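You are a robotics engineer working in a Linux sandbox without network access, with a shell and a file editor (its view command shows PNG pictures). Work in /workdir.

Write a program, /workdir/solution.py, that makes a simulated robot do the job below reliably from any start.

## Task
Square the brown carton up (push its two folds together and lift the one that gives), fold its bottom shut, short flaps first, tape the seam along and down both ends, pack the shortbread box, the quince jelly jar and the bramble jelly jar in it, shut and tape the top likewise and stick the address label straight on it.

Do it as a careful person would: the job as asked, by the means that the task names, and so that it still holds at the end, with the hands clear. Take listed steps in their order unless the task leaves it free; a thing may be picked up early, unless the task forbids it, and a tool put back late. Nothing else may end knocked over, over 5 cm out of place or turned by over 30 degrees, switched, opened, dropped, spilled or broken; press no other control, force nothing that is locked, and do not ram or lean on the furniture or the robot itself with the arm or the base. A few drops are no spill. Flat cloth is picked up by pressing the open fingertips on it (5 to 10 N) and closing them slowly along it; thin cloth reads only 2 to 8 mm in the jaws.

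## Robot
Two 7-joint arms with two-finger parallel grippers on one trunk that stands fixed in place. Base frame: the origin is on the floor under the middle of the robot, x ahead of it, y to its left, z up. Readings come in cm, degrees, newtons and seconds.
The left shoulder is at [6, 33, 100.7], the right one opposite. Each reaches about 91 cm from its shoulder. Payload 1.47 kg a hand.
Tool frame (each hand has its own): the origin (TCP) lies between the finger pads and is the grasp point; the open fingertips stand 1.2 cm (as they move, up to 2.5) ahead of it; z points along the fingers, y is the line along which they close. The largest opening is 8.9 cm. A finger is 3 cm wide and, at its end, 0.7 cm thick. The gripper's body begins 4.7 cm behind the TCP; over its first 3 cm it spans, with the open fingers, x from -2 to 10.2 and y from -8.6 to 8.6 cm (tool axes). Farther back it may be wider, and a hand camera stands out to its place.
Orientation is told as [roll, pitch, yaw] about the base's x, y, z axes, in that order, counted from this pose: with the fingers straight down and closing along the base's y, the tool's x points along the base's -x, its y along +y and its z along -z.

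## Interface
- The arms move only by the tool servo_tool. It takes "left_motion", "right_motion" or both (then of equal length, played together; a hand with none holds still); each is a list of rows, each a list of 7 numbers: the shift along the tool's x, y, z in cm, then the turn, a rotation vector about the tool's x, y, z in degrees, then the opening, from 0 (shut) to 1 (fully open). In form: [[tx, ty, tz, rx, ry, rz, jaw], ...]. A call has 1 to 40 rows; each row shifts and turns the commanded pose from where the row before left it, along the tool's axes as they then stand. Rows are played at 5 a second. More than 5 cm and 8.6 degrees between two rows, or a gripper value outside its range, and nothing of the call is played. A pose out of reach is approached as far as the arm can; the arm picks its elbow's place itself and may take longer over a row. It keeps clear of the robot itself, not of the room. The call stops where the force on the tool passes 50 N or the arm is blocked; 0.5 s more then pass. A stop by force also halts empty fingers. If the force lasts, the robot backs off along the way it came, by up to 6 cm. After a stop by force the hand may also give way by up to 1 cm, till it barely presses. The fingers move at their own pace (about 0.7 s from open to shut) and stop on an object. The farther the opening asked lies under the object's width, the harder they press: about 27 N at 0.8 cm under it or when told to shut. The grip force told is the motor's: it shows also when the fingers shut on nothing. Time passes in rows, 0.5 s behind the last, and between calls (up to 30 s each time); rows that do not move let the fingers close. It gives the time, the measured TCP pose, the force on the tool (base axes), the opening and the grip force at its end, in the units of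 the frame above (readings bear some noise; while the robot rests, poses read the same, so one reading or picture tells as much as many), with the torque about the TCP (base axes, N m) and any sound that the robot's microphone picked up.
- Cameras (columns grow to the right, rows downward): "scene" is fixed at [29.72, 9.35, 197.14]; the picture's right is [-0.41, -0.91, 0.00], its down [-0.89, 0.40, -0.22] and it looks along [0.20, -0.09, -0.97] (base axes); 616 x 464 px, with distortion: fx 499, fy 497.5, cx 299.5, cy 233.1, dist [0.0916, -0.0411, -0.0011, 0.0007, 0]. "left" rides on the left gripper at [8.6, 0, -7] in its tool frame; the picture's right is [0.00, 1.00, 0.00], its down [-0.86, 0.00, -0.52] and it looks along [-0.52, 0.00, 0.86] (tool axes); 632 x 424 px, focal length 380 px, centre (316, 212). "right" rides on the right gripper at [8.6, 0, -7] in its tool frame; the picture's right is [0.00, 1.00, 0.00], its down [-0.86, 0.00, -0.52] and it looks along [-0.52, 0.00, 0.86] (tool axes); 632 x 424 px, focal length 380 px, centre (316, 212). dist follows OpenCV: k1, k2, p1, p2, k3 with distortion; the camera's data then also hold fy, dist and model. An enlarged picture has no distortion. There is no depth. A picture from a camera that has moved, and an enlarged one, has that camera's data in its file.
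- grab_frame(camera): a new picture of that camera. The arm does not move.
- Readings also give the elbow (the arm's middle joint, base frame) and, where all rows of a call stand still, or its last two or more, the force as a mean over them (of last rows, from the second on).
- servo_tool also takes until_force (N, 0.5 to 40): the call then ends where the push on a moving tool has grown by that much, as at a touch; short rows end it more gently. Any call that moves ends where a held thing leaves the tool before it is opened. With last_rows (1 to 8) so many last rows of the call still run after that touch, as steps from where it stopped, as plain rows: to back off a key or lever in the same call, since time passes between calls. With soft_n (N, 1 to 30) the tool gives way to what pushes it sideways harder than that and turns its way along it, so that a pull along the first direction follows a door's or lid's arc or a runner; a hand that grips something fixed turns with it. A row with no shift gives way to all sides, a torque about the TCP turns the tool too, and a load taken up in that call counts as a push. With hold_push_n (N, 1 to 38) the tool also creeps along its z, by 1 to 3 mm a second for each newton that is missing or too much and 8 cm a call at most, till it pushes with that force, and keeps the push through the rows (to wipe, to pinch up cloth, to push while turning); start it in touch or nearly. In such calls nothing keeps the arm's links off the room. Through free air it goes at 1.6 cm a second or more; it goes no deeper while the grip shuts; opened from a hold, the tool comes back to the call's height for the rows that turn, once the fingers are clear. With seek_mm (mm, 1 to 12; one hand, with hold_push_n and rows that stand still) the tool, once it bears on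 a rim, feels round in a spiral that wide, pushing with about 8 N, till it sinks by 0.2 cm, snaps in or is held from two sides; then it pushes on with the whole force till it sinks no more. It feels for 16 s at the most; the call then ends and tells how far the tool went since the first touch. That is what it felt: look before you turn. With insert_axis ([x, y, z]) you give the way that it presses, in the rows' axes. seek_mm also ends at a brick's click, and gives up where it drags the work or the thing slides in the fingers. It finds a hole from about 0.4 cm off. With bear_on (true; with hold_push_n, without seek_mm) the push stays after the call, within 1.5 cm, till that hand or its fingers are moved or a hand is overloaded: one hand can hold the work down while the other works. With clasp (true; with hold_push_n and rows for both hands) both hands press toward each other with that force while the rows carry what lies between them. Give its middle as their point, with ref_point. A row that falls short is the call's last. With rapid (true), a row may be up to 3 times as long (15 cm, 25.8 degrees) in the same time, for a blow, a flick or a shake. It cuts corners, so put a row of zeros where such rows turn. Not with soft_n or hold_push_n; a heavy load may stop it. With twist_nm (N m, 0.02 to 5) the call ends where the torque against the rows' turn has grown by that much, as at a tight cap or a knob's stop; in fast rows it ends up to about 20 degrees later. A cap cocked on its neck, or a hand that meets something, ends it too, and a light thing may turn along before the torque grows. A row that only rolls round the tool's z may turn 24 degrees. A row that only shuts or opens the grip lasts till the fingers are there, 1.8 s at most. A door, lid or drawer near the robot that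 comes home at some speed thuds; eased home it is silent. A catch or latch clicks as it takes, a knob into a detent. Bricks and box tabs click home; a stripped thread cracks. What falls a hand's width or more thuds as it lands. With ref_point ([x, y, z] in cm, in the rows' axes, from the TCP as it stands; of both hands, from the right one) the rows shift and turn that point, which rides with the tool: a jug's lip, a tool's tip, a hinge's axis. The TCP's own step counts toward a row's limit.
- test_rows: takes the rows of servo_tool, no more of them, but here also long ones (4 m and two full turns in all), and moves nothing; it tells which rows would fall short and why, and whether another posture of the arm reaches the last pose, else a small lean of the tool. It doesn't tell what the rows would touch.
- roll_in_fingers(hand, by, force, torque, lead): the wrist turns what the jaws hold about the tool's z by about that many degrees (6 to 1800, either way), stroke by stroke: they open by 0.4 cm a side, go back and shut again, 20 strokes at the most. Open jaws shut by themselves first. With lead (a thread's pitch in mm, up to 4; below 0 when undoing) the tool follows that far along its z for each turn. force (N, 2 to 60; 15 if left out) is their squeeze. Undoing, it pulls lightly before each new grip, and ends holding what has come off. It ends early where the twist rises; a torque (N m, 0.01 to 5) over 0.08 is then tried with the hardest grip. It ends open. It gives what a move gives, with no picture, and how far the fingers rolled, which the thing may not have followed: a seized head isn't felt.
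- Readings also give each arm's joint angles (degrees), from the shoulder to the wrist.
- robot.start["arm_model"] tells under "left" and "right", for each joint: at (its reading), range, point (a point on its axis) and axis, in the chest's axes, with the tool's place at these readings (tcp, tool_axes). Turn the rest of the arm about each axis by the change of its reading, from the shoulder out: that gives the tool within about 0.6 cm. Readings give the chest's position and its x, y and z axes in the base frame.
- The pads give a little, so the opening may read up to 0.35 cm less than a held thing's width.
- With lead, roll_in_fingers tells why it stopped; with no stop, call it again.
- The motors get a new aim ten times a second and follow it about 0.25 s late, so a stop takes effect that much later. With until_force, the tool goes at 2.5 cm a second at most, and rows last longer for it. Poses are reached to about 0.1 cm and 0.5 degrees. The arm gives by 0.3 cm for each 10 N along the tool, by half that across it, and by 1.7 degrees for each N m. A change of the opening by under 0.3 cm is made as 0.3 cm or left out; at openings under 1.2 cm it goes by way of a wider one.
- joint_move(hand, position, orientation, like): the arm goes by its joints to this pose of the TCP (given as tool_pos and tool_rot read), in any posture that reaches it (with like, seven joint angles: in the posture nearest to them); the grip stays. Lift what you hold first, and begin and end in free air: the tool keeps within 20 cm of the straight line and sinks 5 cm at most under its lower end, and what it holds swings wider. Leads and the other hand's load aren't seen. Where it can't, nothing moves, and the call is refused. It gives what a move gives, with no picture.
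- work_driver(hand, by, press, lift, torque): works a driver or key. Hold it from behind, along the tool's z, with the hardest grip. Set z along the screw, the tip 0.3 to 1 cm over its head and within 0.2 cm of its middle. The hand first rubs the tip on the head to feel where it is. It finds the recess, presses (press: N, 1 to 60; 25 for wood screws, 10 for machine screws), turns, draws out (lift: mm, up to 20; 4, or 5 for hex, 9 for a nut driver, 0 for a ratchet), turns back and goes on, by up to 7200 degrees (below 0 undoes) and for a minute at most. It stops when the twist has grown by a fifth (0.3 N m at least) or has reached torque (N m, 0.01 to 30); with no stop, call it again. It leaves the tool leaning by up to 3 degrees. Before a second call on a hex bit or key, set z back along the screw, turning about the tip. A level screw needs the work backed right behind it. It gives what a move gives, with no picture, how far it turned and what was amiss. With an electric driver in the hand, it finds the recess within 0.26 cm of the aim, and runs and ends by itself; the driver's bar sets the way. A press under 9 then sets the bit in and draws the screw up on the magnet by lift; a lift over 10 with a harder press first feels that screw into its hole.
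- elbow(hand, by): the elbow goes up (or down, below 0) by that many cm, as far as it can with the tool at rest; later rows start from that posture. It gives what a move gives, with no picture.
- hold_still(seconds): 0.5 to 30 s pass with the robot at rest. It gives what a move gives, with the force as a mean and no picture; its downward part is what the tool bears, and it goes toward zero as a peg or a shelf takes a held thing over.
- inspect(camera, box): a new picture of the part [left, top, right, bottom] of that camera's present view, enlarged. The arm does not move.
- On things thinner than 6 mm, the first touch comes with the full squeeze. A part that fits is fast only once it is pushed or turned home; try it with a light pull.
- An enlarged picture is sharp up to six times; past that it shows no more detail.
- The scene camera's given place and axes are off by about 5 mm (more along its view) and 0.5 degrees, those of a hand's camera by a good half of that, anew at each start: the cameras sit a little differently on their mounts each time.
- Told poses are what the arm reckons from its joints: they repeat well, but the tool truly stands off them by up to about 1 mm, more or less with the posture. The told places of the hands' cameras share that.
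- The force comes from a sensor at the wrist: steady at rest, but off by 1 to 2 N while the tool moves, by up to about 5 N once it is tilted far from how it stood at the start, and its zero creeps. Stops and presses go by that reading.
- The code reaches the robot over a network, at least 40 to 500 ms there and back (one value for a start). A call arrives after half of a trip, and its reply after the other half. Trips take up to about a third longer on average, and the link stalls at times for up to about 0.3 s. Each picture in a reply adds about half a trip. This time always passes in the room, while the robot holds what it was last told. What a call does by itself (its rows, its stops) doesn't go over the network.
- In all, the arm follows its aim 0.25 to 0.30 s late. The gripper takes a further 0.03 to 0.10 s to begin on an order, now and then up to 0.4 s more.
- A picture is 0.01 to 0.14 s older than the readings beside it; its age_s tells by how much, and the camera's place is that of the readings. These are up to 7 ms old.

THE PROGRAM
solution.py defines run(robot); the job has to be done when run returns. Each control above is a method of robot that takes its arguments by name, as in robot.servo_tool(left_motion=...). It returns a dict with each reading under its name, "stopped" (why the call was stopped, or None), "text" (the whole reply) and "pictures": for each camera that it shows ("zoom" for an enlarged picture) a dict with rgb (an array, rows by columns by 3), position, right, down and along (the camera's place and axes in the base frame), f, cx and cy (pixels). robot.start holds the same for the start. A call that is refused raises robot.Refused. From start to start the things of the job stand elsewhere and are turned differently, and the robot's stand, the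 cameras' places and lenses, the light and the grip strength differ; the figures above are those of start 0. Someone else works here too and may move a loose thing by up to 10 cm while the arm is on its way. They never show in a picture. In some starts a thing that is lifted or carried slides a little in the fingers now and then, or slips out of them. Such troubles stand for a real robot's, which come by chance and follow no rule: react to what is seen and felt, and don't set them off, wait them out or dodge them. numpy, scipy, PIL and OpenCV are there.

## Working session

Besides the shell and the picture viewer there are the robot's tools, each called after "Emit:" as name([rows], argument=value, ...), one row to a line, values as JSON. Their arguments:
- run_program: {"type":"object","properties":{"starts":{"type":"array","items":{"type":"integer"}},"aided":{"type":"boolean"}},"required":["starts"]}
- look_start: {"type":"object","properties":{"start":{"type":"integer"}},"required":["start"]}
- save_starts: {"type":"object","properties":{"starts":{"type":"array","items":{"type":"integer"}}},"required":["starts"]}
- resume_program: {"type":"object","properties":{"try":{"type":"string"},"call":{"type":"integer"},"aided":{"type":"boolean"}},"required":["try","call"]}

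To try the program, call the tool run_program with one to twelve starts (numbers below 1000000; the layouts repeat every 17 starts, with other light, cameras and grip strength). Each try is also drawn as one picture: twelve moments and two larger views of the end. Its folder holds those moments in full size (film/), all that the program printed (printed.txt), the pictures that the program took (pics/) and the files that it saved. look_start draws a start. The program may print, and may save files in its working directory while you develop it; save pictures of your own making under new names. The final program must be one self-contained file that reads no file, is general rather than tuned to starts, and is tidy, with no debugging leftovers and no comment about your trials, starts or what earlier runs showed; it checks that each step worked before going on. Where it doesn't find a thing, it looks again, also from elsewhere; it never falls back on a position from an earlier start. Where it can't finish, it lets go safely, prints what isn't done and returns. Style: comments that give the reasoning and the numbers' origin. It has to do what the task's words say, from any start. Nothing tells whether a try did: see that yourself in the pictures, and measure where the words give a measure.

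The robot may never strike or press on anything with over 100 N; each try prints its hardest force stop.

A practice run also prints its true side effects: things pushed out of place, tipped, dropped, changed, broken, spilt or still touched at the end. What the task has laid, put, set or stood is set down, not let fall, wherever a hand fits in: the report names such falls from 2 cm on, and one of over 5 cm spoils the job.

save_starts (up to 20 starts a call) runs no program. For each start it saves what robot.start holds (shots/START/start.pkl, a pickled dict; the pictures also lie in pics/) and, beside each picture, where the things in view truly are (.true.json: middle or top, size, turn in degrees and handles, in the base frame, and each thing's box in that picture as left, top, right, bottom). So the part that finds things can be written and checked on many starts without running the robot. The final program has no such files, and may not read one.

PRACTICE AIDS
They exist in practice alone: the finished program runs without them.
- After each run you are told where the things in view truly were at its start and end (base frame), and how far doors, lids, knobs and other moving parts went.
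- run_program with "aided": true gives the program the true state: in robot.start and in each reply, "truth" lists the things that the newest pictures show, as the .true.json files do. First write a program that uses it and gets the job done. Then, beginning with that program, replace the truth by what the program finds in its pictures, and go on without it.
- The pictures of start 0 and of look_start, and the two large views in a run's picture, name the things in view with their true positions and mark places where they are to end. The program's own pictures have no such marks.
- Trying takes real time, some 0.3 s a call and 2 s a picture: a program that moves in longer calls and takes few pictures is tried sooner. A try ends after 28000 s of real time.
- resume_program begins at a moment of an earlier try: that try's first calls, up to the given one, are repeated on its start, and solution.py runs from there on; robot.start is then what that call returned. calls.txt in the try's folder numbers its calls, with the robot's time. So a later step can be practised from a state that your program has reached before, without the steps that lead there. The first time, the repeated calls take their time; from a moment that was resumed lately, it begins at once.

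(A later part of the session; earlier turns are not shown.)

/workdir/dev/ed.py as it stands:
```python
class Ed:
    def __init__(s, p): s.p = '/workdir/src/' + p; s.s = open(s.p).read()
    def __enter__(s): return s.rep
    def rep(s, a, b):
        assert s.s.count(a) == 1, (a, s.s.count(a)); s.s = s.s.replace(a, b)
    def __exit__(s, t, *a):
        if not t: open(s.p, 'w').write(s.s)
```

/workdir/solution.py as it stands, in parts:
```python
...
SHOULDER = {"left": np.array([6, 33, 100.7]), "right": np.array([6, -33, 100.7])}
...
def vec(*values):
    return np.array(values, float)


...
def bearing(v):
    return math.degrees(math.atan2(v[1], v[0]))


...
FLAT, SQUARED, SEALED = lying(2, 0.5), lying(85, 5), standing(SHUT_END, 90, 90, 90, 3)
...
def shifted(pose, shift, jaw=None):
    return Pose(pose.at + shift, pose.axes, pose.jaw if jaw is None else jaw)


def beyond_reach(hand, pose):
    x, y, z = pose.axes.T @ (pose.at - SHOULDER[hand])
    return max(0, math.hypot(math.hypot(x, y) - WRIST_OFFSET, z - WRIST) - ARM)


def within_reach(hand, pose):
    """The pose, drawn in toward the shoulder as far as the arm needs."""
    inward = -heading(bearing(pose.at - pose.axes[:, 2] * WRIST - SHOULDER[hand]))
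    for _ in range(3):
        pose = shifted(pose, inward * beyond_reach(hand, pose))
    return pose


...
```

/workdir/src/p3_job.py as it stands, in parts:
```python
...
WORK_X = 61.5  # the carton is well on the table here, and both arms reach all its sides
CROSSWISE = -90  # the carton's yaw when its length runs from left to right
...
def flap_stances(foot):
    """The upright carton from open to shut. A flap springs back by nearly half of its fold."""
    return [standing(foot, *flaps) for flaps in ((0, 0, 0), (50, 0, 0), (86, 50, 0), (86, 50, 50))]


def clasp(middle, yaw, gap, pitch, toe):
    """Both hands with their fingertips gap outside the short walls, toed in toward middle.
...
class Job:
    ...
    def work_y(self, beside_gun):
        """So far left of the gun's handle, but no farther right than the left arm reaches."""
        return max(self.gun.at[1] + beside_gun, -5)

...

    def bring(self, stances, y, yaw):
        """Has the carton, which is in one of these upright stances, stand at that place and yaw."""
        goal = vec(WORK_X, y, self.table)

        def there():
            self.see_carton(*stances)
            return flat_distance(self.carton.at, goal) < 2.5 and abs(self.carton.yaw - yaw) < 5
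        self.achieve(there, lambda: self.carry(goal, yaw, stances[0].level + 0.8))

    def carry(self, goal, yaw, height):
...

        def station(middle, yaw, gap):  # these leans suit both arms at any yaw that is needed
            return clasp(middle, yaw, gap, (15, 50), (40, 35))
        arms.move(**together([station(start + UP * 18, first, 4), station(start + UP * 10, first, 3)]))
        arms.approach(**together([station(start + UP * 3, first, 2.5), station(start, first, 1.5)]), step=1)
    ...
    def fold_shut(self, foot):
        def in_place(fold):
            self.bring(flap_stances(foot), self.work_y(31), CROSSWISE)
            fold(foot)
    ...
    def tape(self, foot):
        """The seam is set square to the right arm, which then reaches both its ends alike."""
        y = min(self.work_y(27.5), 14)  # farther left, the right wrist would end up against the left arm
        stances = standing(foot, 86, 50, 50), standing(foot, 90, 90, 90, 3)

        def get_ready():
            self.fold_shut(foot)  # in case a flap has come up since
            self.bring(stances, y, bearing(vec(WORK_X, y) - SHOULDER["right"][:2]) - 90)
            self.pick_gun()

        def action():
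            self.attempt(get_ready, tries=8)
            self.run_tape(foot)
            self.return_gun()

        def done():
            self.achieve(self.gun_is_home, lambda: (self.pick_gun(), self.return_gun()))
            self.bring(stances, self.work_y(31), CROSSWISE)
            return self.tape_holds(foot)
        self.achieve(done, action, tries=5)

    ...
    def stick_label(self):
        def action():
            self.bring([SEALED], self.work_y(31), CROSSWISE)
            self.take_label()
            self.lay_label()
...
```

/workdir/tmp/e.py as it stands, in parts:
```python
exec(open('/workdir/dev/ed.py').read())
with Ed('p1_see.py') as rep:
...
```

Emit:
run_program(starts=[126,134])

```text
start 126: the program ran to its end; ended at 1503 s after 701 calls; force stops 0; side effects: none; picture: runs/107_start126/film.png
truly, at the start (base frame, cm): brown carton middle [61.8, 20.3, 74.2], turned -75.0 degrees; shortbread box middle [75.4, 40.4, 76.2], turned -26.0 degrees; brown carton inside top [58.0, 19.3, 80.3], turned -75.0 degrees; quince jelly jar middle [62.7, 39.0, 77.0], turned -6.0 degrees; bramble jelly jar middle [57.9, 55.7, 77.0], turned -175.0 degrees; address label middle [66.7, -32.0, 81.5], turned -125.0 degrees; brown carton back bottom flap middle [57.5, 6.8, 75.0], turned to 0.0 degrees (shut 90.0, open 0.0); brown carton back wall middle [64.9, 8.8, 75.0], turned to 178.0 degrees (shut 90.0, open 0.0); brown carton front bottom flap middle [54.4, 18.4, 74.2], turned to 0.0 degrees (shut 90.0, open 0.0); brown carton left bottom flap middle [53.6, 22.8, 74.8], turned to 0.0 degrees (shut 90.0, open 0.0); brown carton back top flap middle [72.3, 10.8, 75.0], turned to 0.0 degrees (shut 90.0, open 0.0); red tape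 gun middle [71.9, -13.8, 76.9], turned 5.0 degrees; brown carton left wall middle [60.6, 24.7, 74.8], turned to 2.0 degrees (shut 90.0, open 0.0); brown carton left top flap middle [67.6, 26.6, 74.8], turned to 0.0 degrees (shut 90.0, open 0.0); brown carton front top flap middle [69.2, 22.3, 74.2], turned to 0.0 degrees (shut 90.0, open 0.0)
truly, at the end (base frame, cm): brown carton middle [67.8, 19.9, 78.7], turned -90.0 degrees; address label middle [58.7, 19.7, 83.5], turned 0.0 degrees; brown carton left top flap middle [61.6, 27.5, 82.9], turned to 89.7 degrees (shut 90.0, open 0.0); brown carton back top flap middle [58.5, 19.9, 83.3], turned to 90.1 degrees (shut 90.0, open 0.0); brown carton front top flap middle [64.7, 19.9, 83.3], turned to 90.1 degrees (shut 90.0, open 0.0); brown carton left wall middle [61.6, 30.6, 78.7], turned to 89.6 degrees (shut 90.0, open 0.0); brown carton back wall middle [55.4, 19.9, 78.7], turned to 90.4 degrees (shut 90.0, open 0.0); brown carton right top flap middle [61.6, 12.3, 82.9], turned to 89.7 degrees (shut 90.0, open 0.0); label stand middle [68.9, -33.5, 77.7], turned -125.0 degrees; brown carton right wall middle [61.6, 9.2, 78.7], turned to 89.6 degrees (shut 90.0, open 0.0); red tape gun middle [71.9, -13.7, 76.9], turned 5.0 degrees
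truly, parts that move: brown carton back bottom flap turns from 90 (shut) to 0 (open) degrees: 0 at the start, 0 to 91.5 on the way, 90 at the end; brown carton back wall turns from 90 (shut) to 0 (open) degrees: 178 at the start, 45 to 178 on the way, 90.4 at the end; brown carton front bottom flap turns from 90 (shut) to 0 (open) degrees: 0 at the start, 0 to 90.5 on the way, 90 at the end; brown carton left bottom flap turns from 90 (shut) to 0 (open) degrees: 0 at the start, 0 to 114.7 on the way, 89.6 at the end; brown carton back top flap turns from 90 (shut) to 0 (open) degrees: 0 at the start, -3.6 to 90.5 on the way, 90.1 at the end; brown carton left wall turns from 90 (shut) to 0 (open) degrees: 2 at the start, 2 to 135 on the way, 89.6 at the end; brown carton left top flap turns from 90 (shut) to 0 (open) degrees: 0 at the start, -3.7 to 114.6 on the way, 89.7 at the end; brown carton front top flap turns from 90 (shut) to 0 (open) degrees: 0 at the start, -0.6 to 91.7 on the way, 90.1 at the end
The carton is packed, taped and labelled.

start 134: the program ran to its end; ended at 1497 s after 663 calls; force stops 0; side effects: none; picture: runs/107_start134/film.png
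truly, at the start (base frame, cm): brown carton middle [69.1, 20.0, 74.2], turned -120.0 degrees; shortbread box middle [74.0, 40.6, 76.2], turned 155.0 degrees; brown carton inside top [65.7, 22.0, 80.3], turned -120.0 degrees; quince jelly jar middle [59.2, 42.4, 77.0], turned -111.0 degrees; bramble jelly jar middle [63.5, 53.9, 77.0], turned 61.0 degrees; address label middle [73.9, -29.9, 81.5], turned -111.0 degrees; brown carton right bottom flap middle [54.6, 9.3, 74.4], turned to -0.0 degrees (shut 90.0, open 0.0); brown carton back bottom flap middle [56.5, 13.4, 75.0], turned to 0.0 degrees (shut 90.0, open 0.0); brown carton right wall middle [60.9, 5.7, 74.4], turned to 2.0 degrees (shut 90.0, open 0.0); brown carton back wall middle [63.2, 9.6, 75.0], turned to 178.0 degrees (shut 90.0, open 0.0); brown carton right top flap middle [67.2, 2.1, 74.4], turned to -0.0 degrees (shut 90.0, open 0.0); brown carton back top flap middle [69.8, 5.8, 75.0], turned to 0.0 degrees (shut 90.0, open 0.0); brown carton left bottom flap middle [65.1, 27.5, 74.8], turned to 0.0 degrees (shut 90.0, open 0.0); brown carton front bottom flap middle [62.5, 23.8, 74.2], turned to 0.0 degrees (shut 90.0, open 0.0); red tape gun middle [71.9, -13.8, 76.9], turned 5.0 degrees
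truly, at the end (base frame, cm): brown carton middle [67.8, 19.8, 78.7], turned -90.0 degrees; address label middle [58.7, 19.4, 83.5], turned 0.0 degrees; brown carton left top flap middle [61.6, 27.5, 82.9], turned to 89.7 degrees (shut 90.0, open 0.0); brown carton back top flap middle [58.5, 19.8, 83.3], turned to 90.1 degrees (shut 90.0, open 0.0); brown carton front top flap middle [64.7, 19.8, 83.3], turned to 90.1 degrees (shut 90.0, open 0.0); brown carton left wall middle [61.6, 30.5, 78.7], turned to 89.8 degrees (shut 90.0, open 0.0); brown carton back wall middle [55.4, 19.8, 78.7], turned to 90.2 degrees (shut 90.0, open 0.0); brown carton right top flap middle [61.6, 12.2, 82.9], turned to 89.7 degrees (shut 90.0, open 0.0); brown carton right wall middle [61.6, 9.2, 78.7], turned to 89.8 degrees (shut 90.0, open 0.0); label stand middle [76.4, -30.9, 77.7], turned -111.0 degrees; red tape gun middle [72.3, -13.8, 76.9], turned 5.0 degrees
truly, parts that move: brown carton right bottom flap turns from 90 (shut) to 0 (open) degrees: -0 at the start, -0 to 113.7 on the way, 89.6 at the end; brown carton back bottom flap turns from 90 (shut) to 0 (open) degrees: 0 at the start, 0 to 91.6 on the way, 90 at the end; brown carton right wall turns from 90 (shut) to 0 (open) degrees: 2 at the start, 2 to 90 on the way, 89.8 at the end; brown carton back wall turns from 90 (shut) to 0 (open) degrees: 178 at the start, 45 to 178 on the way, 90.2 at the end; brown carton right top flap turns from 90 (shut) to 0 (open) degrees: -0 at the start, -1.3 to 113.4 on the way, 89.7 at the end; brown carton back top flap turns from 90 (shut) to 0 (open) degrees: 0 at the start, -0.1 to 90.5 on the way, 90.1 at the end; brown carton left bottom flap turns from 90 (shut)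 to 0 (open) degrees: 0 at the start, 0 to 114.6 on the way, 89.6 at the end; brown carton front bottom flap turns from 90 (shut) to 0 (open) degrees: 0 at the start, 0 to 90.5 on the way, 90 at the end
The carton is packed, taped and labelled.
```

```bash
cd /workdir; src/sm 107 | cut -c1-600; sed -i 's/min(self.work_y(27.5), 14)/min(self.work_y(27.5), 16)/' src/p3_job.py
cat > src/x11.py <<'E'
def wy(self, b):
    if self.label.at[0] > 70: return max(self.gun.at[1] + 10 + b, -5)
    return max(self.gun.at[1] + (22.3 if b == 27.5 else b), -5)
Job.work_y = wy
E
src/mk x11.py
```

```text
126 (L7) 701 calls {'park': 3, 'place_flat': 1} | s3 snap; s3@237 blocked; s3@237 the arm was stopped: stopped in row 18 (left hand): the arm was blocked (arm near the other arm); the commanded pose is now the me; s3@238 blocked; s3@239 blocked; s3@240 blocked; s3@241 out of reach; s3@243 out of reach; s3@244 out of reach; s3@245 out of reach; s3@265 REFUSED; s3@267 REFUSED; s3@269 REFUSED; s3@269 the right arm finds no way: it found no way there; nothing moved [travel:612]
134 (L15) 663 calls {'park': 2, 'place_flat': 2} | s3@239 out of reach; s3 snap; s3@259 blocked; s3@259 the arm was stopped: stopped in row 12 (left hand): the arm was blocked (arm near the other arm); the commanded pose is now the me; s3@260 blocked; s6@524 out of reach; s6 snap
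```

Emit:
run_program(starts=[126,134])

```text
start 126: the program ran to its end; ended at 554 s after 258 calls; force stops 0; side effects: none; picture: runs/108_start126/film.png
truly, at the start (base frame, cm): brown carton middle [61.8, 20.3, 74.2], turned -75.0 degrees; shortbread box middle [75.4, 40.4, 76.2], turned -26.0 degrees; brown carton inside top [58.0, 19.3, 80.3], turned -75.0 degrees; quince jelly jar middle [62.7, 39.0, 77.0], turned -6.0 degrees; bramble jelly jar middle [57.9, 55.7, 77.0], turned -175.0 degrees; address label middle [66.7, -32.0, 81.5], turned -125.0 degrees; brown carton back bottom flap middle [57.5, 6.8, 75.0], turned to 0.0 degrees (shut 90.0, open 0.0); brown carton back wall middle [64.9, 8.8, 75.0], turned to 178.0 degrees (shut 90.0, open 0.0); brown carton front bottom flap middle [54.4, 18.4, 74.2], turned to 0.0 degrees (shut 90.0, open 0.0); brown carton left bottom flap middle [53.6, 22.8, 74.8], turned to 0.0 degrees (shut 90.0, open 0.0); brown carton back top flap middle [72.3, 10.8, 75.0], turned to 0.0 degrees (shut 90.0, open 0.0); red tape gun middle [71.9, -13.8, 76.9], turned 5.0 degrees; brown carton left wall middle [60.6, 24.7, 74.8], turned to 2.0 degrees (shut 90.0, open 0.0); brown carton left top flap middle [67.6, 26.6, 74.8], turned to 0.0 degrees (shut 90.0, open 0.0); brown carton front top flap middle [69.2, 22.3, 74.2], turned to 0.0 degrees (shut 90.0, open 0.0)
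truly, at the end (base frame, cm): brown carton middle [60.1, 5.5, 84.6], turned -36.0 degrees; shortbread box middle [73.6, 43.3, 76.2], turned -27.0 degrees; brown carton inside top [63.8, 10.5, 88.6], turned -36.0 degrees; quince jelly jar middle [62.4, 46.5, 77.0], turned -6.0 degrees; address label middle [66.7, -32.0, 81.5], turned -125.0 degrees; brown carton left bottom flap middle [57.6, 15.0, 89.0], turned to 86.0 degrees (shut 90.0, open 0.0); brown carton back bottom flap middle [66.1, 13.6, 91.2], turned to 49.5 degrees (shut 90.0, open 0.0); brown carton left wall middle [55.2, 16.9, 84.6], turned to 89.7 degrees (shut 90.0, open 0.0); brown carton front bottom flap middle [61.4, 7.3, 91.3], turned to 46.5 degrees (shut 90.0, open 0.0); brown carton back wall middle [67.5, 15.5, 84.6], turned to 90.3 degrees (shut 90.0, open 0.0); brown carton left top flap middle [55.2, 16.9, 77.4], turned to 0.0 degrees (shut 90.0, open 0.0); label stand middle [68.9, -33.5, 77.7], turned -125.0 degrees; brown carton right bottom flap middle [69.9, 6.0, 89.0], turned to 86.3 degrees (shut 90.0, open 0.0); brown carton back top flap middle [67.4, 15.4, 77.0], turned to 1.0 degrees (shut 90.0, open 0.0); brown carton right wall middle [72.4, 4.2, 84.6], turned to 89.7 degrees (shut 90.0, open 0.0); brown carton front top flap middle [60.1, 5.6, 77.0], turned to 0.6 degrees (shut 90.0, open 0.0)
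truly, parts that move: brown carton back bottom flap turns from 90 (shut) to 0 (open) degrees: 0 at the start, 0 to 91.2 on the way, 49.5 at the end; brown carton back wall turns from 90 (shut) to 0 (open) degrees: 178 at the start, 45 to 178 on the way, 90.3 at the end; brown carton front bottom flap turns from 90 (shut) to 0 (open) degrees: 0 at the start, 0 to 90.5 on the way, 46.5 at the end; brown carton left bottom flap turns from 90 (shut) to 0 (open) degrees: 0 at the start, 0 to 114.6 on the way, 86 at the end; brown carton back top flap turns from 90 (shut) to 0 (open) degrees: 0 at the start, -0.2 to 3.3 on the way, 1 at the end; brown carton left wall turns from 90 (shut) to 0 (open) degrees: 2 at the start, 2 to 135 on the way, 89.7 at the end; brown carton left top flap turns from 90 (shut) to 0 (open) degrees: 0 at the start, 0 to 0 on the way, 0 at the end; brown carton front top flap turns from 90 (shut) to 0 (open) degrees: 0 at the start, 0 to 6.6 on the way, 0.6 at the end
Stopped, since the arm met something or fell short. Not done: taping the bottom, packing, folding the top, taping the top, sticking the label on.

start 134: the program ran to its end; ended at 1635 s after 722 calls; force stops 0; side effects: none; picture: runs/108_start134/film.png
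truly, at the start (base frame, cm): brown carton middle [69.1, 20.0, 74.2], turned -120.0 degrees; shortbread box middle [74.0, 40.6, 76.2], turned 155.0 degrees; brown carton inside top [65.7, 22.0, 80.3], turned -120.0 degrees; quince jelly jar middle [59.2, 42.4, 77.0], turned -111.0 degrees; bramble jelly jar middle [63.5, 53.9, 77.0], turned 61.0 degrees; address label middle [73.9, -29.9, 81.5], turned -111.0 degrees; brown carton right bottom flap middle [54.6, 9.3, 74.4], turned to -0.0 degrees (shut 90.0, open 0.0); brown carton back bottom flap middle [56.5, 13.4, 75.0], turned to 0.0 degrees (shut 90.0, open 0.0); brown carton right wall middle [60.9, 5.7, 74.4], turned to 2.0 degrees (shut 90.0, open 0.0); brown carton back wall middle [63.2, 9.6, 75.0], turned to 178.0 degrees (shut 90.0, open 0.0); brown carton right top flap middle [67.2, 2.1, 74.4], turned to -0.0 degrees (shut 90.0, open 0.0); brown carton back top flap middle [69.8, 5.8, 75.0], turned to 0.0 degrees (shut 90.0, open 0.0); brown carton left bottom flap middle [65.1, 27.5, 74.8], turned to 0.0 degrees (shut 90.0, open 0.0); brown carton front bottom flap middle [62.5, 23.8, 74.2], turned to 0.0 degrees (shut 90.0, open 0.0); red tape gun middle [71.9, -13.8, 76.9], turned 5.0 degrees
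truly, at the end (base frame, cm): brown carton middle [67.8, 24.9, 78.7], turned -90.0 degrees; address label middle [58.8, 24.5, 83.5], turned 0.0 degrees; brown carton back top flap middle [58.5, 24.9, 83.3], turned to 90.1 degrees (shut 90.0, open 0.0); brown carton left top flap middle [61.7, 32.5, 82.9], turned to 89.7 degrees (shut 90.0, open 0.0); brown carton front top flap middle [64.8, 24.9, 83.3], turned to 90.1 degrees (shut 90.0, open 0.0); brown carton right top flap middle [61.6, 17.3, 82.9], turned to 89.7 degrees (shut 90.0, open 0.0); brown carton back wall middle [55.5, 24.9, 78.7], turned to 90.3 degrees (shut 90.0, open 0.0); brown carton left wall middle [61.7, 35.6, 78.7], turned to 89.7 degrees (shut 90.0, open 0.0); brown carton right wall middle [61.6, 14.2, 78.7], turned to 89.7 degrees (shut 90.0, open 0.0); label stand middle [76.4, -30.9, 77.7], turned -111.0 degrees; red tape gun middle [71.9, -13.7, 76.9], turned 5.0 degrees
truly, parts that move: brown carton right bottom flap turns from 90 (shut) to 0 (open) degrees: -0 at the start, -0 to 112.7 on the way, 89.6 at the end; brown carton back bottom flap turns from 90 (shut) to 0 (open) degrees: 0 at the start, 0 to 91.6 on the way, 90 at the end; brown carton right wall turns from 90 (shut) to 0 (open) degrees: 2 at the start, 2 to 90 on the way, 89.7 at the end; brown carton back wall turns from 90 (shut) to 0 (open) degrees: 178 at the start, 45 to 178 on the way, 90.3 at the end; brown carton right top flap turns from 90 (shut) to 0 (open) degrees: -0 at the start, -1.5 to 113.5 on the way, 89.7 at the end; brown carton back top flap turns from 90 (shut) to 0 (open) degrees: 0 at the start, -1.4 to 90.5 on the way, 90.1 at the end; brown carton left bottom flap turns from 90 (shut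) to 0 (open) degrees: 0 at the start, 0 to 114.7 on the way, 89.6 at the end; brown carton front bottom flap turns from 90 (shut) to 0 (open) degrees: 0 at the start, 0 to 90.5 on the way, 90 at the end
The carton is packed, taped and labelled.
```

```bash
cd /workdir; src/sm 108 | cut -c1-900; echo; src/lg 107:126 233 240 | cut -c1-330; echo;  src/lg 107:134 236 261 | grep -v "bear\|hold" | cut -c1-300; echo; grep -n '!!' -B6 runs/108_start126/log.txt | grep -v "FIT card" | head -24 | cut -c1-300
```

```text
126 (L7) 258 calls {'park': 4, 'place_flat': 1, 'tumble': 1, 'fold_short_flaps': 1, 'fold_long_flaps': 1} | s3@205 the tape gun sits askew in the fingers [held_gun:1556]; s3@220 out of reach; s3@221 out of reach; s3@222 out of reach; s3@222 the arm met something or fell short [move:559]; s3@233 out of reach; s3@234 out of reach; s3@235 out of reach; s3@235 the arm met something or fell short [move:559]; s3@246 out of reach; s3@247 out of reach; s3@248 out of reach; s3@248 the arm met something or fell short [move:559]; s3@258 the arm met something or fell short [achieve:829]
134 (L15) 722 calls {'park': 6, 'place_flat': 1} | s3@218 the tape gun sits askew in the fingers [held_gun:1556]; s3@290 out of reach; s3 snap; s4@442 the left hand lost what it held [note:511]; s6@584 out of reach; s6 snap

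233 [498] run_tape:1698 R 43.2,36.5,100.3 F -1,1,-3 w2.2
234 [500] run_tape:1698 R 45.0,34.5,102.7 F -1,1,-3 w2.2
235 [501] run_tape:1698 R 46.0,33.5,103.7 F -2,1,-4 w2.2 heard: snap
236 [503] run_tape:1702 R 41.4,38.6,98.4 F -1,-0,-3 w2.2
237 [507] run_tape:1705 L 53.6,57.9,114.2 F -1,2,-2 w8.8 stopped in row 18 (left hand): the arm was blocked (arm near the other arm)
!!  Setback the arm was stopped: stopped in row 18 (left hand): the arm was blocked (arm near the other arm); the commanded pose is now the measured one ['action:1748', 'run_tape:1705', 'go:569', 'move:557']
238 [508] stand_aside:746 L 53.1,58.9,113.9 F -2,2,-2 w8.8 stopped (left hand): the arm was blocked (arm near the other arm)
239 [511] return_gun:1583 R 41.5,38.6,108.4 F -0,0,-0 w2.2 stopped in row 5 (left hand): the arm was blocked (arm near the other arm)
240 [512] return_gun:1583 R 41.5,38.6,110.1 F -0,0,-0 w2.2 stopped in row 2 (left hand): the arm was blocked (arm near the other arm)

236 [534] run_tape:1675 R 55.1,22.7,111.6 F 0,-1,4 w2.2 heard: rip
237 [542] run_tape:1676 R 43.2,36.3,100.3 F -0,-0,-1 w2.2 heard: rip
238 [547] run_tape:1683 L 63.7,13.7,105.0 F -0,0,0 w8.9
239 [548] raise_elbow:622 L 63.7,13.7,105.1 F -1,-0,-0 w8.9 left hand out of reach, approached as far as the arm can: row 1
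248 [559] run_tape:1688 R 42.4,37.0,100.2 F -0,0,1 w2.2 heard: rip
249 [563] run_tape:1689 R 39.9,40.0,94.5 F 0,-0,-5 w2.2
252 [566] run_tape:1693 R 40.0,39.6,93.6 F -3,4,-4 w2.2 heard: rip
253 [567] run_tape:1693 R 39.9,39.6,92.6 F -3,5,-4 w2.2
254 [570] run_tape:1698 R 43.2,36.2,100.2 F 0,0,-5 w2.2 heard: rip
255 [572] run_tape:1698 R 45.0,34.2,102.7 F 0,0,-4 w2.2
256 [574] run_tape:1698 R 46.0,33.0,103.7 F 0,0,-5 w2.2
257 [575] run_tape:1698 R 47.0,31.9,104.5 F -1,1,-5 w2.2 heard: snap
258 [578] run_tape:1702 R 41.3,38.3,98.3 F 0,-0,-4 w2.2
259 [581] run_tape:1705 L 58.4,34.5,118.8 F -1,2,-0 w8.9 stopped in row 12 (left hand): the arm was blocked (arm near the other arm)
!!  Setback the arm was stopped: stopped in row 12 (left hand): the arm was blocked (arm near the other arm); the commanded pose is now the measured one ['action:1748', 'run_tape:1705', 'go:569', 'move:557']
260 [582] stand_aside:746 L 58.5,35.1,118.4 F -1,4,-0 w8.9 stopped (left hand): the arm was blocked (arm near the other arm)
261 [588] return_gun:1583 R 66.1,-13.1,115.9 F 0,0,-5 w2.2

272-202 [431] pick_gun:1539 R 65.3,-16.2,77.2 F -2,0,0 w2.2 j 14,42,2,90,-2,48,-168
273-203 PIC v203_right see_handle:1564
274-   HANDLE [2.5, -2.02, 8.7] None
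275-204 [439] pick_gun:1545 R 69.5,-9.3,98.2 F -0,0,-4 w2.2 j -16,31,50,118,33,-30,-47
276-205 PIC v205_right see_handle:1564
277-   HANDLE [3.27, 1.35, 8.7] None
278:!!  Setback the tape gun sits askew in the fingers ['attempt:835', 'get_ready:1744', 'pick_gun:1546', 'held_gun:1556']
--
303-220 [481] carry:1313 L 50.8,23.1,104.8 F 0,-1,0 w3.6 j -4,-26,10,140,36,37,88 R 71.8,-7.9,104.6 F -1,0,0 w3.6 j 4,62,12,20,34,96,28 right hand out of reach, approached as far as the arm can: row 14 (row 14: the arm is stretched; short by 1.0 cm and 1.0 degrees)
304-221 [482] carry:1313 L 50.5,22.5,104.7 F 0,-1,-0 w3.6 j -5,-27,13,142,38,34,96 R 71.9,-7.8,104.5 F -0,-1,0 w3.6 j 4,62,12,21,34,95,28 right hand out of reach, approached as far as the arm can: row 1 (row 1: the arm is stretched; short by 2.8 cm and 5.0 degrees)
305-222 [483] carry:1313 L 50.3,22.4,104.7 F 0,-1,-0 w3.6 j -6,-28,15,144,39,32,100 R 72.0,-7.7,104.4 F -1,-0,0 w3.6 j 4,62,12,22,34,95,28 right hand out of reach, approached as far as the arm can: row 1 (row 1: the arm is stretched; short by 2.2 cm and 4.0 degrees)
306:!!  Setback the arm met something or fell short ['achieve:823', '<lambda>:1305', 'carry:1313', 'move:559']
--
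316-232 [502] see_carton:776 R 55.0,-31.0,106.0 F 0,0,-0 w8.9 j -5,2,8,99,-0,79,3
319-233 [507] carry:1313 L 50.7,23.1,104.8 F 0,-1,-0 w3.5 j -5,-26,11,140,37,38,87 R 71.8,-7.9,104.5 F -1,-0,-0 w3.6 j 2,61,21,24,26,94,29 right hand out of reach, approached as far as the arm can: row 14 (row 14: the arm is stretched; short by 0.9 cm and 1.0 degrees)
320-234 [508] carry:1313 L 50.4,22.5,104.7 F 0,-1,-0 w3.5 j -6,-28,14,143,39,34,95 R 71.9,-7.8,104.5 F -0,-0,0 w3.6 j 2,63,23,20,24,95,30 right hand out of reach, approached as far as the arm can: row 1 (row 1: the arm is stretched; short by 2.8 cm and 4.0 degrees)
321-235 [509] carry:1313 L 50.3,22.3,104.6 F 0,-1,-0 w3.5 j -6,-28,16,144,40,32,99 R 72.1,-7.6,104.5 F -0,-0,0 w3.6 j 2,63,23,20,24,94,30 right hand out of reach, approached as far as the arm can: row 1 (row 1: the arm is stretched; short by 2.2 cm and 3.0 degrees)
322:!!  Setback the arm met something or fell short ['achieve:823', '<lambda>:1305', 'carry:1313', 'move:559']
--
332-245 [527] see_carton:776 R 55.0,-30.9,106.0 F 0,0,0 w8.8 j -5,2,7,99,-0,79,3
335-246 [533] carry:1313 L 50.9,23.1,104.7 F 0,-1,-0 w3.6 j -4,-25,10,140,37,37,88 R 71.8,-8.0,104.5 F -0,-1,0 w3.5 j 4,61,12,23,34,95,28 right hand out of reach, approached as far as the arm can: row 14 (row 14: the arm is stretched; short by 0.8 cm and 1.0 degrees)
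336-247 [534] carry:1313 L 50.6,22.6,104.6 F 0,-1,-0 w3.6 j -5,-27,13,143,38,33,96 R 71.9,-7.8,104.4 F -0,-0,0 w3.5 j 4,62,13,22,33,95,28 right hand out of reach, approached as far as the arm can: row 1 (row 1: the arm is stretched; short by 2.9 cm and 4.0 degrees)
337-248 [535] carry:1313 L 50.5,22.3,104.6 F 0,-1,-0 w3.6 j -5,-28,15,144,39,31,100 R 72.0,-7.6,104.3 F -0,-1,0 w3.5 j 4,62,13,22,33,94,28 right hand out of reach, approached as far as the arm can: row 1 (row 1: the arm is stretched; short by 2.2 cm and 4.0 degrees)
338:!!  Setback the arm met something or fell short ['achieve:823', '<lambda>:1305', 'carry:1313', 'move:559']
```

```bash
cd /workdir; grep -l "blocked" runs/0[89]*/log.txt runs/10*/log.txt; for r in 107_start126 107_start134 108_start134; do echo $r; grep "run_tape:16\(7[0-9]\|83\)\|run_tape:170[25]\|raise_elbow" runs/$r/log.txt | grep " L " | cut -c1-170; done; cat dev/kin.py | head -50
```

```text
runs/080_start24/log.txt
runs/106_start134/log.txt
runs/107_start126/log.txt
runs/107_start134/log.txt
107_start126
211 [452] run_tape:1673 L 53.3,25.6,97.8 F 1,-1,0 w4.5 j -68,-28,60,137,74,58,82 stopped in row 3 (left hand): the held thing left the tool
212 [457] run_tape:1673 L 52.0,66.8,112.2 F -0,-0,-0 w4.5 j -83,8,46,90,7,69,-40 R 60.0,18.2,111.4 F -1,-0,6 w2.2 j 11,43,51,101,12,-48,-49
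215 [472] run_tape:1683 L 63.8,14.5,105.1 F 0,-0,-0 w8.8 j -36,52,91,78,-52,88,-2
216 [474] raise_elbow:622 L 63.7,14.5,105.1 F 0,-0,-0 w8.8 j -13,22,37,82,-9,72,-25
237 [507] run_tape:1705 L 53.6,57.9,114.2 F -1,2,-2 w8.8 j -44,1,11,92,14,74,-50 stopped in row 18 (left hand): the arm was blocked (arm near the other arm)
555 [1220] run_tape:1673 L 52.2,66.2,112.2 F 0,-0,0 w4.5 j -85,8,49,90,6,69,-39
558 [1234] run_tape:1683 L 63.8,13.9,99.4 F 1,-1,-0 w8.9 j -26,30,55,89,-22,65,-18
559 [1236] raise_elbow:622 L 63.9,13.8,99.4 F 1,-0,-0 w8.9 j -10,23,32,89,-8,63,-26 left hand out of reach, approached as far as the arm can: row 1
581 [1271] run_tape:1705 L 51.8,66.1,112.0 F 0,-1,0 w8.9 j -44,5,4,92,14,68,-44
107_start134
234 [528] run_tape:1673 L 53.4,24.9,97.9 F -2,-1,-0 w4.4 j -67,-28,60,136,74,58,83 stopped in row 3 (left hand): the held thing left the tool
235 [532] run_tape:1673 L 51.9,66.0,112.1 F -0,1,-1 w4.4 j -78,6,40,92,9,68,-41 R 59.8,17.6,111.6 F 0,-1,4 w2.2 j 10,42,51,103,12,-49,-49
238 [547] run_tape:1683 L 63.7,13.7,105.0 F -0,0,0 w8.9 j -34,44,80,79,-42,82,-7
239 [548] raise_elbow:622 L 63.7,13.7,105.1 F -1,-0,-0 w8.9 j -18,25,46,81,-14,72,-22 left hand out of reach, approached as far as the arm can: row 1
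259 [581] run_tape:1705 L 58.4,34.5,118.8 F -1,2,-0 w8.9 j -42,4,36,80,11,86,-54 stopped in row 12 (left hand): the arm was blocked (arm near the other arm)
520 [1207] run_tape:1673 L 52.0,66.2,112.2 F -2,1,-1 w4.4 j -86,8,49,91,7,68,-40
523 [1221] run_tape:1683 L 63.7,13.7,99.3 F -1,0,-1 w8.9 j -26,30,56,89,-22,65,-17
524 [1222] raise_elbow:622 L 63.8,13.7,99.3 F -2,0,-0 w8.9 j -11,23,34,90,-8,62,-25 left hand out of reach, approached as far as the arm can: row 1
544 [1257] run_tape:1705 L 52.1,66.2,112.2 F -2,1,-1 w8.9 j -45,6,5,90,13,69,-44
108_start134
283 [639] run_tape:1673 L 53.4,24.9,97.8 F -2,-1,-1 w4.4 j -67,-28,60,136,74,57,82 stopped in row 3 (left hand): the held thing left the tool
284 [644] run_tape:1673 L 51.9,66.2,112.0 F -1,1,-1 w4.4 j -78,6,40,91,9,68,-41 R 59.9,17.6,111.6 F 0,-0,3 w2.2 j 46,32,-2,104,4,-46,-11
289 [659] run_tape:1683 L 63.7,13.7,105.0 F -0,1,-0 w8.9 j -24,28,55,81,-20,73,-18
290 [661] raise_elbow:622 L 63.6,13.6,105.1 F -1,-0,-1 w8.9 j 0,20,21,82,-2,71,-29 left hand out of reach, approached as far as the arm can: row 1
309 [693] run_tape:1705 L 52.0,66.1,112.2 F -1,0,-1 w8.9 j -34,5,-7,90,15,70,-44
580 [1343] run_tape:1673 L 51.9,66.1,112.2 F -2,1,-1 w4.5 j -86,7,48,92,7,68,-40
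583 [1357] run_tape:1683 L 63.8,13.7,99.4 F -1,0,-1 w8.9 j -27,30,56,89,-23,65,-17
584 [1359] raise_elbow:622 L 63.8,13.7,99.4 F -1,-0,-0 w8.9 j -10,22,33,90,-8,62,-26 left hand out of reach, approached as far as the arm can: row 1
604 [1394] run_tape:1705 L 51.9,66.0,112.0 F -2,1,-2 w8.9 j -45,5,4,92,14,69,-44
class Arm:
    """forward and inverse kinematics from robot.start['arm_model']"""
    def __init__(s, m, chest):
        s.q0 = np.radians(m['at']); s.lim = np.radians(m['range'])
        s.pt = np.array(m['point']) + chest; s.ax = np.array(m['axis']); s.ax /= np.linalg.norm(s.ax, axis=1)[:, None]
        s.tcp = np.array(m['tcp']) + chest; s.R = Rot.from_matrix(np.array(m['tool_axes']).T).as_matrix()
    def fk(s, q):
        R = np.eye(3); t = np.zeros(3); P = []; A = []
        for i in range(7):
            P.append(R @ s.pt[i] + t); A.append(R @ s.ax[i])
            Ri = cv2.Rodrigues(s.ax[i] * (q[i] - s.q0[i]))[0]
            t = R @ (s.pt[i] - Ri @ s.pt[i]) + t; R = R @ Ri
        return R @ s.tcp + t, R @ s.R, np.array(P), np.array(A)
    def ik(s, p, R, q, n=60, rest=None):
        q = np.array(q, float)
        for it in range(n):
            pp, RR, P, A = s.fk(q)
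            e = np.r_[(p - pp) / 30, cv2.Rodrigues(R @ RR.T)[0].ravel()]
            if np.linalg.norm(e) < 1e-3: return q, True
            J = np.vstack([np.cross(A, pp - P).T / 30, A.T])
            dq = J.T @ np.linalg.solve(J @ J.T + 1e-3 * np.eye(6), e)
            m = np.abs(dq).max()
            q = np.clip(q + dq * min(1, 0.3 / m), s.lim[:, 0] + .05, s.lim[:, 1] - .05)
        return q, False
```

```bash
cd /workdir; python - <<'E'
exec(open('/workdir/dev/ed.py').read())
with Ed('p3_job.py') as rep:
    rep('''        y = min(self.work_y(27.5), 16)  # farther left, the right wrist would end up against the left arm
''','''        y = self.work_y(27.5)  # room for the gun to be turned round
        place = vec(WORK_X + max(0, y - 7) * 0.4, y, self.table)  # keeps the right wrist 21 cm from the left shoulder
''')
    rep('''self.bring(stances, y, bearing(vec(WORK_X, y) - SHOULDER["right"][:2]) - 90)''','''self.bring(stances, place, bearing(place - SHOULDER["right"]) - 90)''')
    rep('''self.bring(stances, self.work_y(31), CROSSWISE)''','''self.bring(stances)''')
    rep('''self.bring([SEALED], self.work_y(31), CROSSWISE)''','''self.bring([SEALED])''')
    rep('''self.bring(flap_stances(foot), self.work_y(31), CROSSWISE)''','''self.bring(flap_stances(foot))''')
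    rep('''    def bring(self, stances, y, yaw):
        """Has the carton, which is in one of these upright stances, stand at that place and yaw."""
        goal = vec(WORK_X, y, self.table)
''','''    def bring(self, stances, place=None, yaw=CROSSWISE):
        """Has the carton, which is in one of these upright stances, stand at that place and yaw."""
        goal = vec(WORK_X, self.work_y(31), self.table) if place is None else place
''')
    rep('''        def station(middle, yaw, gap):  # these leans suit both arms at any yaw that is needed
            return clasp(middle, yaw, gap, (15, 50), (40, 35))
''','''        def shortfall(leans):
            return sum(beyond_reach("right", shifted(clasp(middle, yaw, 3, *leans)["right"], X * 2))
                       for middle, yaw in ((start, first), (end, yaw)))
        # The carton's right end is the far one. A flatter, straighter hand reaches farther there.
        leans = min([((15, pitch), (40, toe)) for pitch, toe in ((50, 35), (55, 28), (62, 22))], key=shortfall)

        def station(middle, yaw, gap):
            return {hand: within_reach(hand, pose) for hand, pose in clasp(middle, yaw, gap, *leans).items()}
''')
E
cat > src/x11.py <<'E'
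Job.work_y = lambda self, b: max(self.gun.at[1] + (10 if self.label.at[0] > 70 else 5) + b, -5)
E
src/mk final; python - <<'E'
import sys; sys.path.insert(0,'/workdir')
from solution import *
for c,yaw in (((61.5,-5),-63),((61.5,1.2),-58),((61.5,6.2),-55),((63.2,11.2),-52.3),((65.2,16.2),-50.3),((67.2,21.2),-48.5),((64,10.5),-36),((61.5,14.7),-90),((61.5,24.7),-90)):
    print(c,yaw,[[round(beyond_reach('right',shifted(clasp(vec(*c,74+h),yaw,3,(15,p),(40,t))['right'],X*2)),1) for h in (5.7,11.4,29)] for p,t in ((50,35),(55,28),(62,22))])
E
src/mk x11.py
```

```text
(61.5, -5) -63 [[0, 0, 0], [0, 0, 0], [0, 0, 0]]
(61.5, 1.2) -58 [[0, 0, 0], [0, 0, 0], [0, 0, 0]]
(61.5, 6.2) -55 [[0, 0, 0], [0, 0, 0], [0, 0, 0]]
(63.2, 11.2) -52.3 [[0, 0, 0], [0, 0, 0], [0, 0, 0]]
(65.2, 16.2) -50.3 [[0.2, 0, 1.2], [0, 0, 0], [0, 0, 0]]
(67.2, 21.2) -48.5 [[4.5, 4.0, 5.4], [1.5, 1.0, 2.1], [0, 0, 0]]
(64, 10.5) -36 [[5.9, 5.6, 7.3], [2.4, 1.9, 3.4], [0, 0, 0]]
(61.5, 14.7) -90 [[0, 0, 0], [0, 0, 0], [0, 0, 0]]
(61.5, 24.7) -90 [[0, 0, 0], [0, 0, 0], [0, 0, 0]]
```

Emit:
run_program(starts=[126,134])

```text
start 126: the program ran to its end; ended at 1111 s after 480 calls; force stops 0; side effects: none; picture: runs/109_start126/film.png
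truly, at the start (base frame, cm): brown carton middle [61.8, 20.3, 74.2], turned -75.0 degrees; shortbread box middle [75.4, 40.4, 76.2], turned -26.0 degrees; brown carton inside top [58.0, 19.3, 80.3], turned -75.0 degrees; quince jelly jar middle [62.7, 39.0, 77.0], turned -6.0 degrees; bramble jelly jar middle [57.9, 55.7, 77.0], turned -175.0 degrees; address label middle [66.7, -32.0, 81.5], turned -125.0 degrees; brown carton back bottom flap middle [57.5, 6.8, 75.0], turned to 0.0 degrees (shut 90.0, open 0.0); brown carton back wall middle [64.9, 8.8, 75.0], turned to 178.0 degrees (shut 90.0, open 0.0); brown carton front bottom flap middle [54.4, 18.4, 74.2], turned to 0.0 degrees (shut 90.0, open 0.0); brown carton left bottom flap middle [53.6, 22.8, 74.8], turned to 0.0 degrees (shut 90.0, open 0.0); brown carton back top flap middle [72.3, 10.8, 75.0], turned to 0.0 degrees (shut 90.0, open 0.0); red tape gun middle [71.9, -13.8, 76.9], turned 5.0 degrees; brown carton left wall middle [60.6, 24.7, 74.8], turned to 2.0 degrees (shut 90.0, open 0.0); brown carton left top flap middle [67.6, 26.6, 74.8], turned to 0.0 degrees (shut 90.0, open 0.0); brown carton front top flap middle [69.2, 22.3, 74.2], turned to 0.0 degrees (shut 90.0, open 0.0)
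truly, at the end (base frame, cm): brown carton middle [67.6, 17.9, 84.6], turned -30.0 degrees; shortbread box middle [75.6, 50.3, 76.2], turned -25.0 degrees; brown carton inside top [70.7, 23.3, 88.6], turned -30.0 degrees; quince jelly jar middle [65.6, 51.5, 77.0], turned -5.0 degrees; bramble jelly jar middle [57.9, 55.7, 77.0], turned -175.0 degrees; address label middle [66.7, -32.0, 81.5], turned -125.0 degrees; brown carton left bottom flap middle [64.1, 27.1, 88.8], turned to 89.8 degrees (shut 90.0, open 0.0); brown carton left wall middle [61.4, 28.6, 84.6], turned to 89.8 degrees (shut 90.0, open 0.0); brown carton front bottom flap middle [69.1, 20.6, 89.2], turned to 90.2 degrees (shut 90.0, open 0.0); brown carton back bottom flap middle [72.2, 26.0, 89.2], turned to 90.1 degrees (shut 90.0, open 0.0); brown carton back wall middle [73.8, 28.7, 84.6], turned to 90.2 degrees (shut 90.0, open 0.0); brown carton left top flap middle [61.4, 28.6, 77.4], turned to 0.0 degrees (shut 90.0, open 0.0); brown carton right bottom flap middle [77.3, 19.5, 88.8], turned to 89.8 degrees (shut 90.0, open 0.0); label stand middle [68.9, -33.5, 77.7], turned -125.0 degrees; brown carton front top flap middle [67.6, 17.9, 77.0], turned to -0.1 degrees (shut 90.0, open 0.0); brown carton back top flap middle [73.7, 28.6, 77.0], turned to 1.4 degrees (shut 90.0, open 0.0)
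truly, parts that move: brown carton back bottom flap turns from 90 (shut) to 0 (open) degrees: 0 at the start, 0 to 91.6 on the way, 90.1 at the end; brown carton back wall turns from 90 (shut) to 0 (open) degrees: 178 at the start, 45 to 178 on the way, 90.2 at the end; brown carton front bottom flap turns from 90 (shut) to 0 (open) degrees: 0 at the start, 0 to 90.5 on the way, 90.2 at the end; brown carton left bottom flap turns from 90 (shut) to 0 (open) degrees: 0 at the start, 0 to 114.4 on the way, 89.8 at the end; brown carton back top flap turns from 90 (shut) to 0 (open) degrees: 0 at the start, -3.7 to 2.4 on the way, 1.4 at the end; brown carton left wall turns from 90 (shut) to 0 (open) degrees: 2 at the start, 2 to 135 on the way, 89.8 at the end; brown carton left top flap turns from 90 (shut) to 0 (open) degrees: 0 at the start, 0 to 0 on the way, 0 at the end; brown carton front top flap turns from 90 (shut) to 0 (open) degrees: 0 at the start, -1.1 to 6.6 on the way, -0.1 at the end
Stopped, since something was in the way. Not done: taping the bottom, packing, folding the top, taping the top, sticking the label on.

start 134: the program ran to its end; ended at 1526 s after 672 calls; force stops 0; side effects: none; picture: runs/109_start134/film.png
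truly, at the start (base frame, cm): brown carton middle [69.1, 20.0, 74.2], turned -120.0 degrees; shortbread box middle [74.0, 40.6, 76.2], turned 155.0 degrees; brown carton inside top [65.7, 22.0, 80.3], turned -120.0 degrees; quince jelly jar middle [59.2, 42.4, 77.0], turned -111.0 degrees; bramble jelly jar middle [63.5, 53.9, 77.0], turned 61.0 degrees; address label middle [73.9, -29.9, 81.5], turned -111.0 degrees; brown carton right bottom flap middle [54.6, 9.3, 74.4], turned to -0.0 degrees (shut 90.0, open 0.0); brown carton back bottom flap middle [56.5, 13.4, 75.0], turned to 0.0 degrees (shut 90.0, open 0.0); brown carton right wall middle [60.9, 5.7, 74.4], turned to 2.0 degrees (shut 90.0, open 0.0); brown carton back wall middle [63.2, 9.6, 75.0], turned to 178.0 degrees (shut 90.0, open 0.0); brown carton right top flap middle [67.2, 2.1, 74.4], turned to -0.0 degrees (shut 90.0, open 0.0); brown carton back top flap middle [69.8, 5.8, 75.0], turned to 0.0 degrees (shut 90.0, open 0.0); brown carton left bottom flap middle [65.1, 27.5, 74.8], turned to 0.0 degrees (shut 90.0, open 0.0); brown carton front bottom flap middle [62.5, 23.8, 74.2], turned to 0.0 degrees (shut 90.0, open 0.0); red tape gun middle [71.9, -13.8, 76.9], turned 5.0 degrees
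truly, at the end (base frame, cm): brown carton middle [67.9, 24.9, 78.7], turned -90.0 degrees; address label middle [58.6, 24.6, 83.5], turned 0.0 degrees; brown carton back top flap middle [58.6, 24.9, 83.3], turned to 90.1 degrees (shut 90.0, open 0.0); brown carton left top flap middle [61.8, 32.5, 82.9], turned to 89.7 degrees (shut 90.0, open 0.0); brown carton front top flap middle [64.8, 24.9, 83.3], turned to 90.1 degrees (shut 90.0, open 0.0); brown carton right top flap middle [61.7, 17.3, 82.9], turned to 89.7 degrees (shut 90.0, open 0.0); brown carton back wall middle [55.5, 24.9, 78.7], turned to 90.3 degrees (shut 90.0, open 0.0); brown carton left wall middle [61.7, 35.6, 78.7], turned to 89.7 degrees (shut 90.0, open 0.0); brown carton right wall middle [61.7, 14.2, 78.7], turned to 89.7 degrees (shut 90.0, open 0.0); label stand middle [76.4, -30.9, 77.7], turned -111.0 degrees; red tape gun middle [71.9, -13.9, 76.9], turned 4.0 degrees
truly, parts that move: brown carton right bottom flap turns from 90 (shut) to 0 (open) degrees: -0 at the start, -0 to 112.8 on the way, 89.6 at the end; brown carton back bottom flap turns from 90 (shut) to 0 (open) degrees: 0 at the start, 0 to 91.5 on the way, 90 at the end; brown carton right wall turns from 90 (shut) to 0 (open) degrees: 2 at the start, 2 to 90.1 on the way, 89.7 at the end; brown carton back wall turns from 90 (shut) to 0 (open) degrees: 178 at the start, 45 to 178 on the way, 90.3 at the end; brown carton right top flap turns from 90 (shut) to 0 (open) degrees: -0 at the start, -1.3 to 113.3 on the way, 89.7 at the end; brown carton back top flap turns from 90 (shut) to 0 (open) degrees: 0 at the start, -1.5 to 90.4 on the way, 90.1 at the end; brown carton left bottom flap turns from 90 (shut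) to 0 (open) degrees: 0 at the start, 0 to 114.5 on the way, 89.6 at the end; brown carton front bottom flap turns from 90 (shut) to 0 (open) degrees: 0 at the start, 0 to 90.5 on the way, 90 at the end
The carton is packed, taped and labelled.
```

```bash
cd /workdir; src/sm 109 | cut -c1-900
```

```text
126 (L7) 480 calls {'park': 2, 'place_flat': 1, 'tumble': 1, 'fold_short_flaps': 1, 'fold_long_flaps': 1} | s0@30 the fingers missed the shortbread box [take:1073]; s1@84 REFUSED; s3@232 out of reach; s3 snap; s3@256 the right hand lost what it held [note:511]; s3@282 the fingers missed the tape roll [lay_gun_flat:1502]; s3@306 the fingers missed the tape roll [lay_gun_flat:1502]; s3@331 out of reach; s3@332 out of reach; s3@334 out of reach; s3@335 out of reach; s3@336 out of reach; s3@336 the arm met something or fell short [move:559]; s3@353 the right hand lost what it held [note:511]
134 (L15) 672 calls {'park': 6, 'place_flat': 1} | s3@248 out of reach; s3 snap; s6@528 out of reach; s6 snap
```

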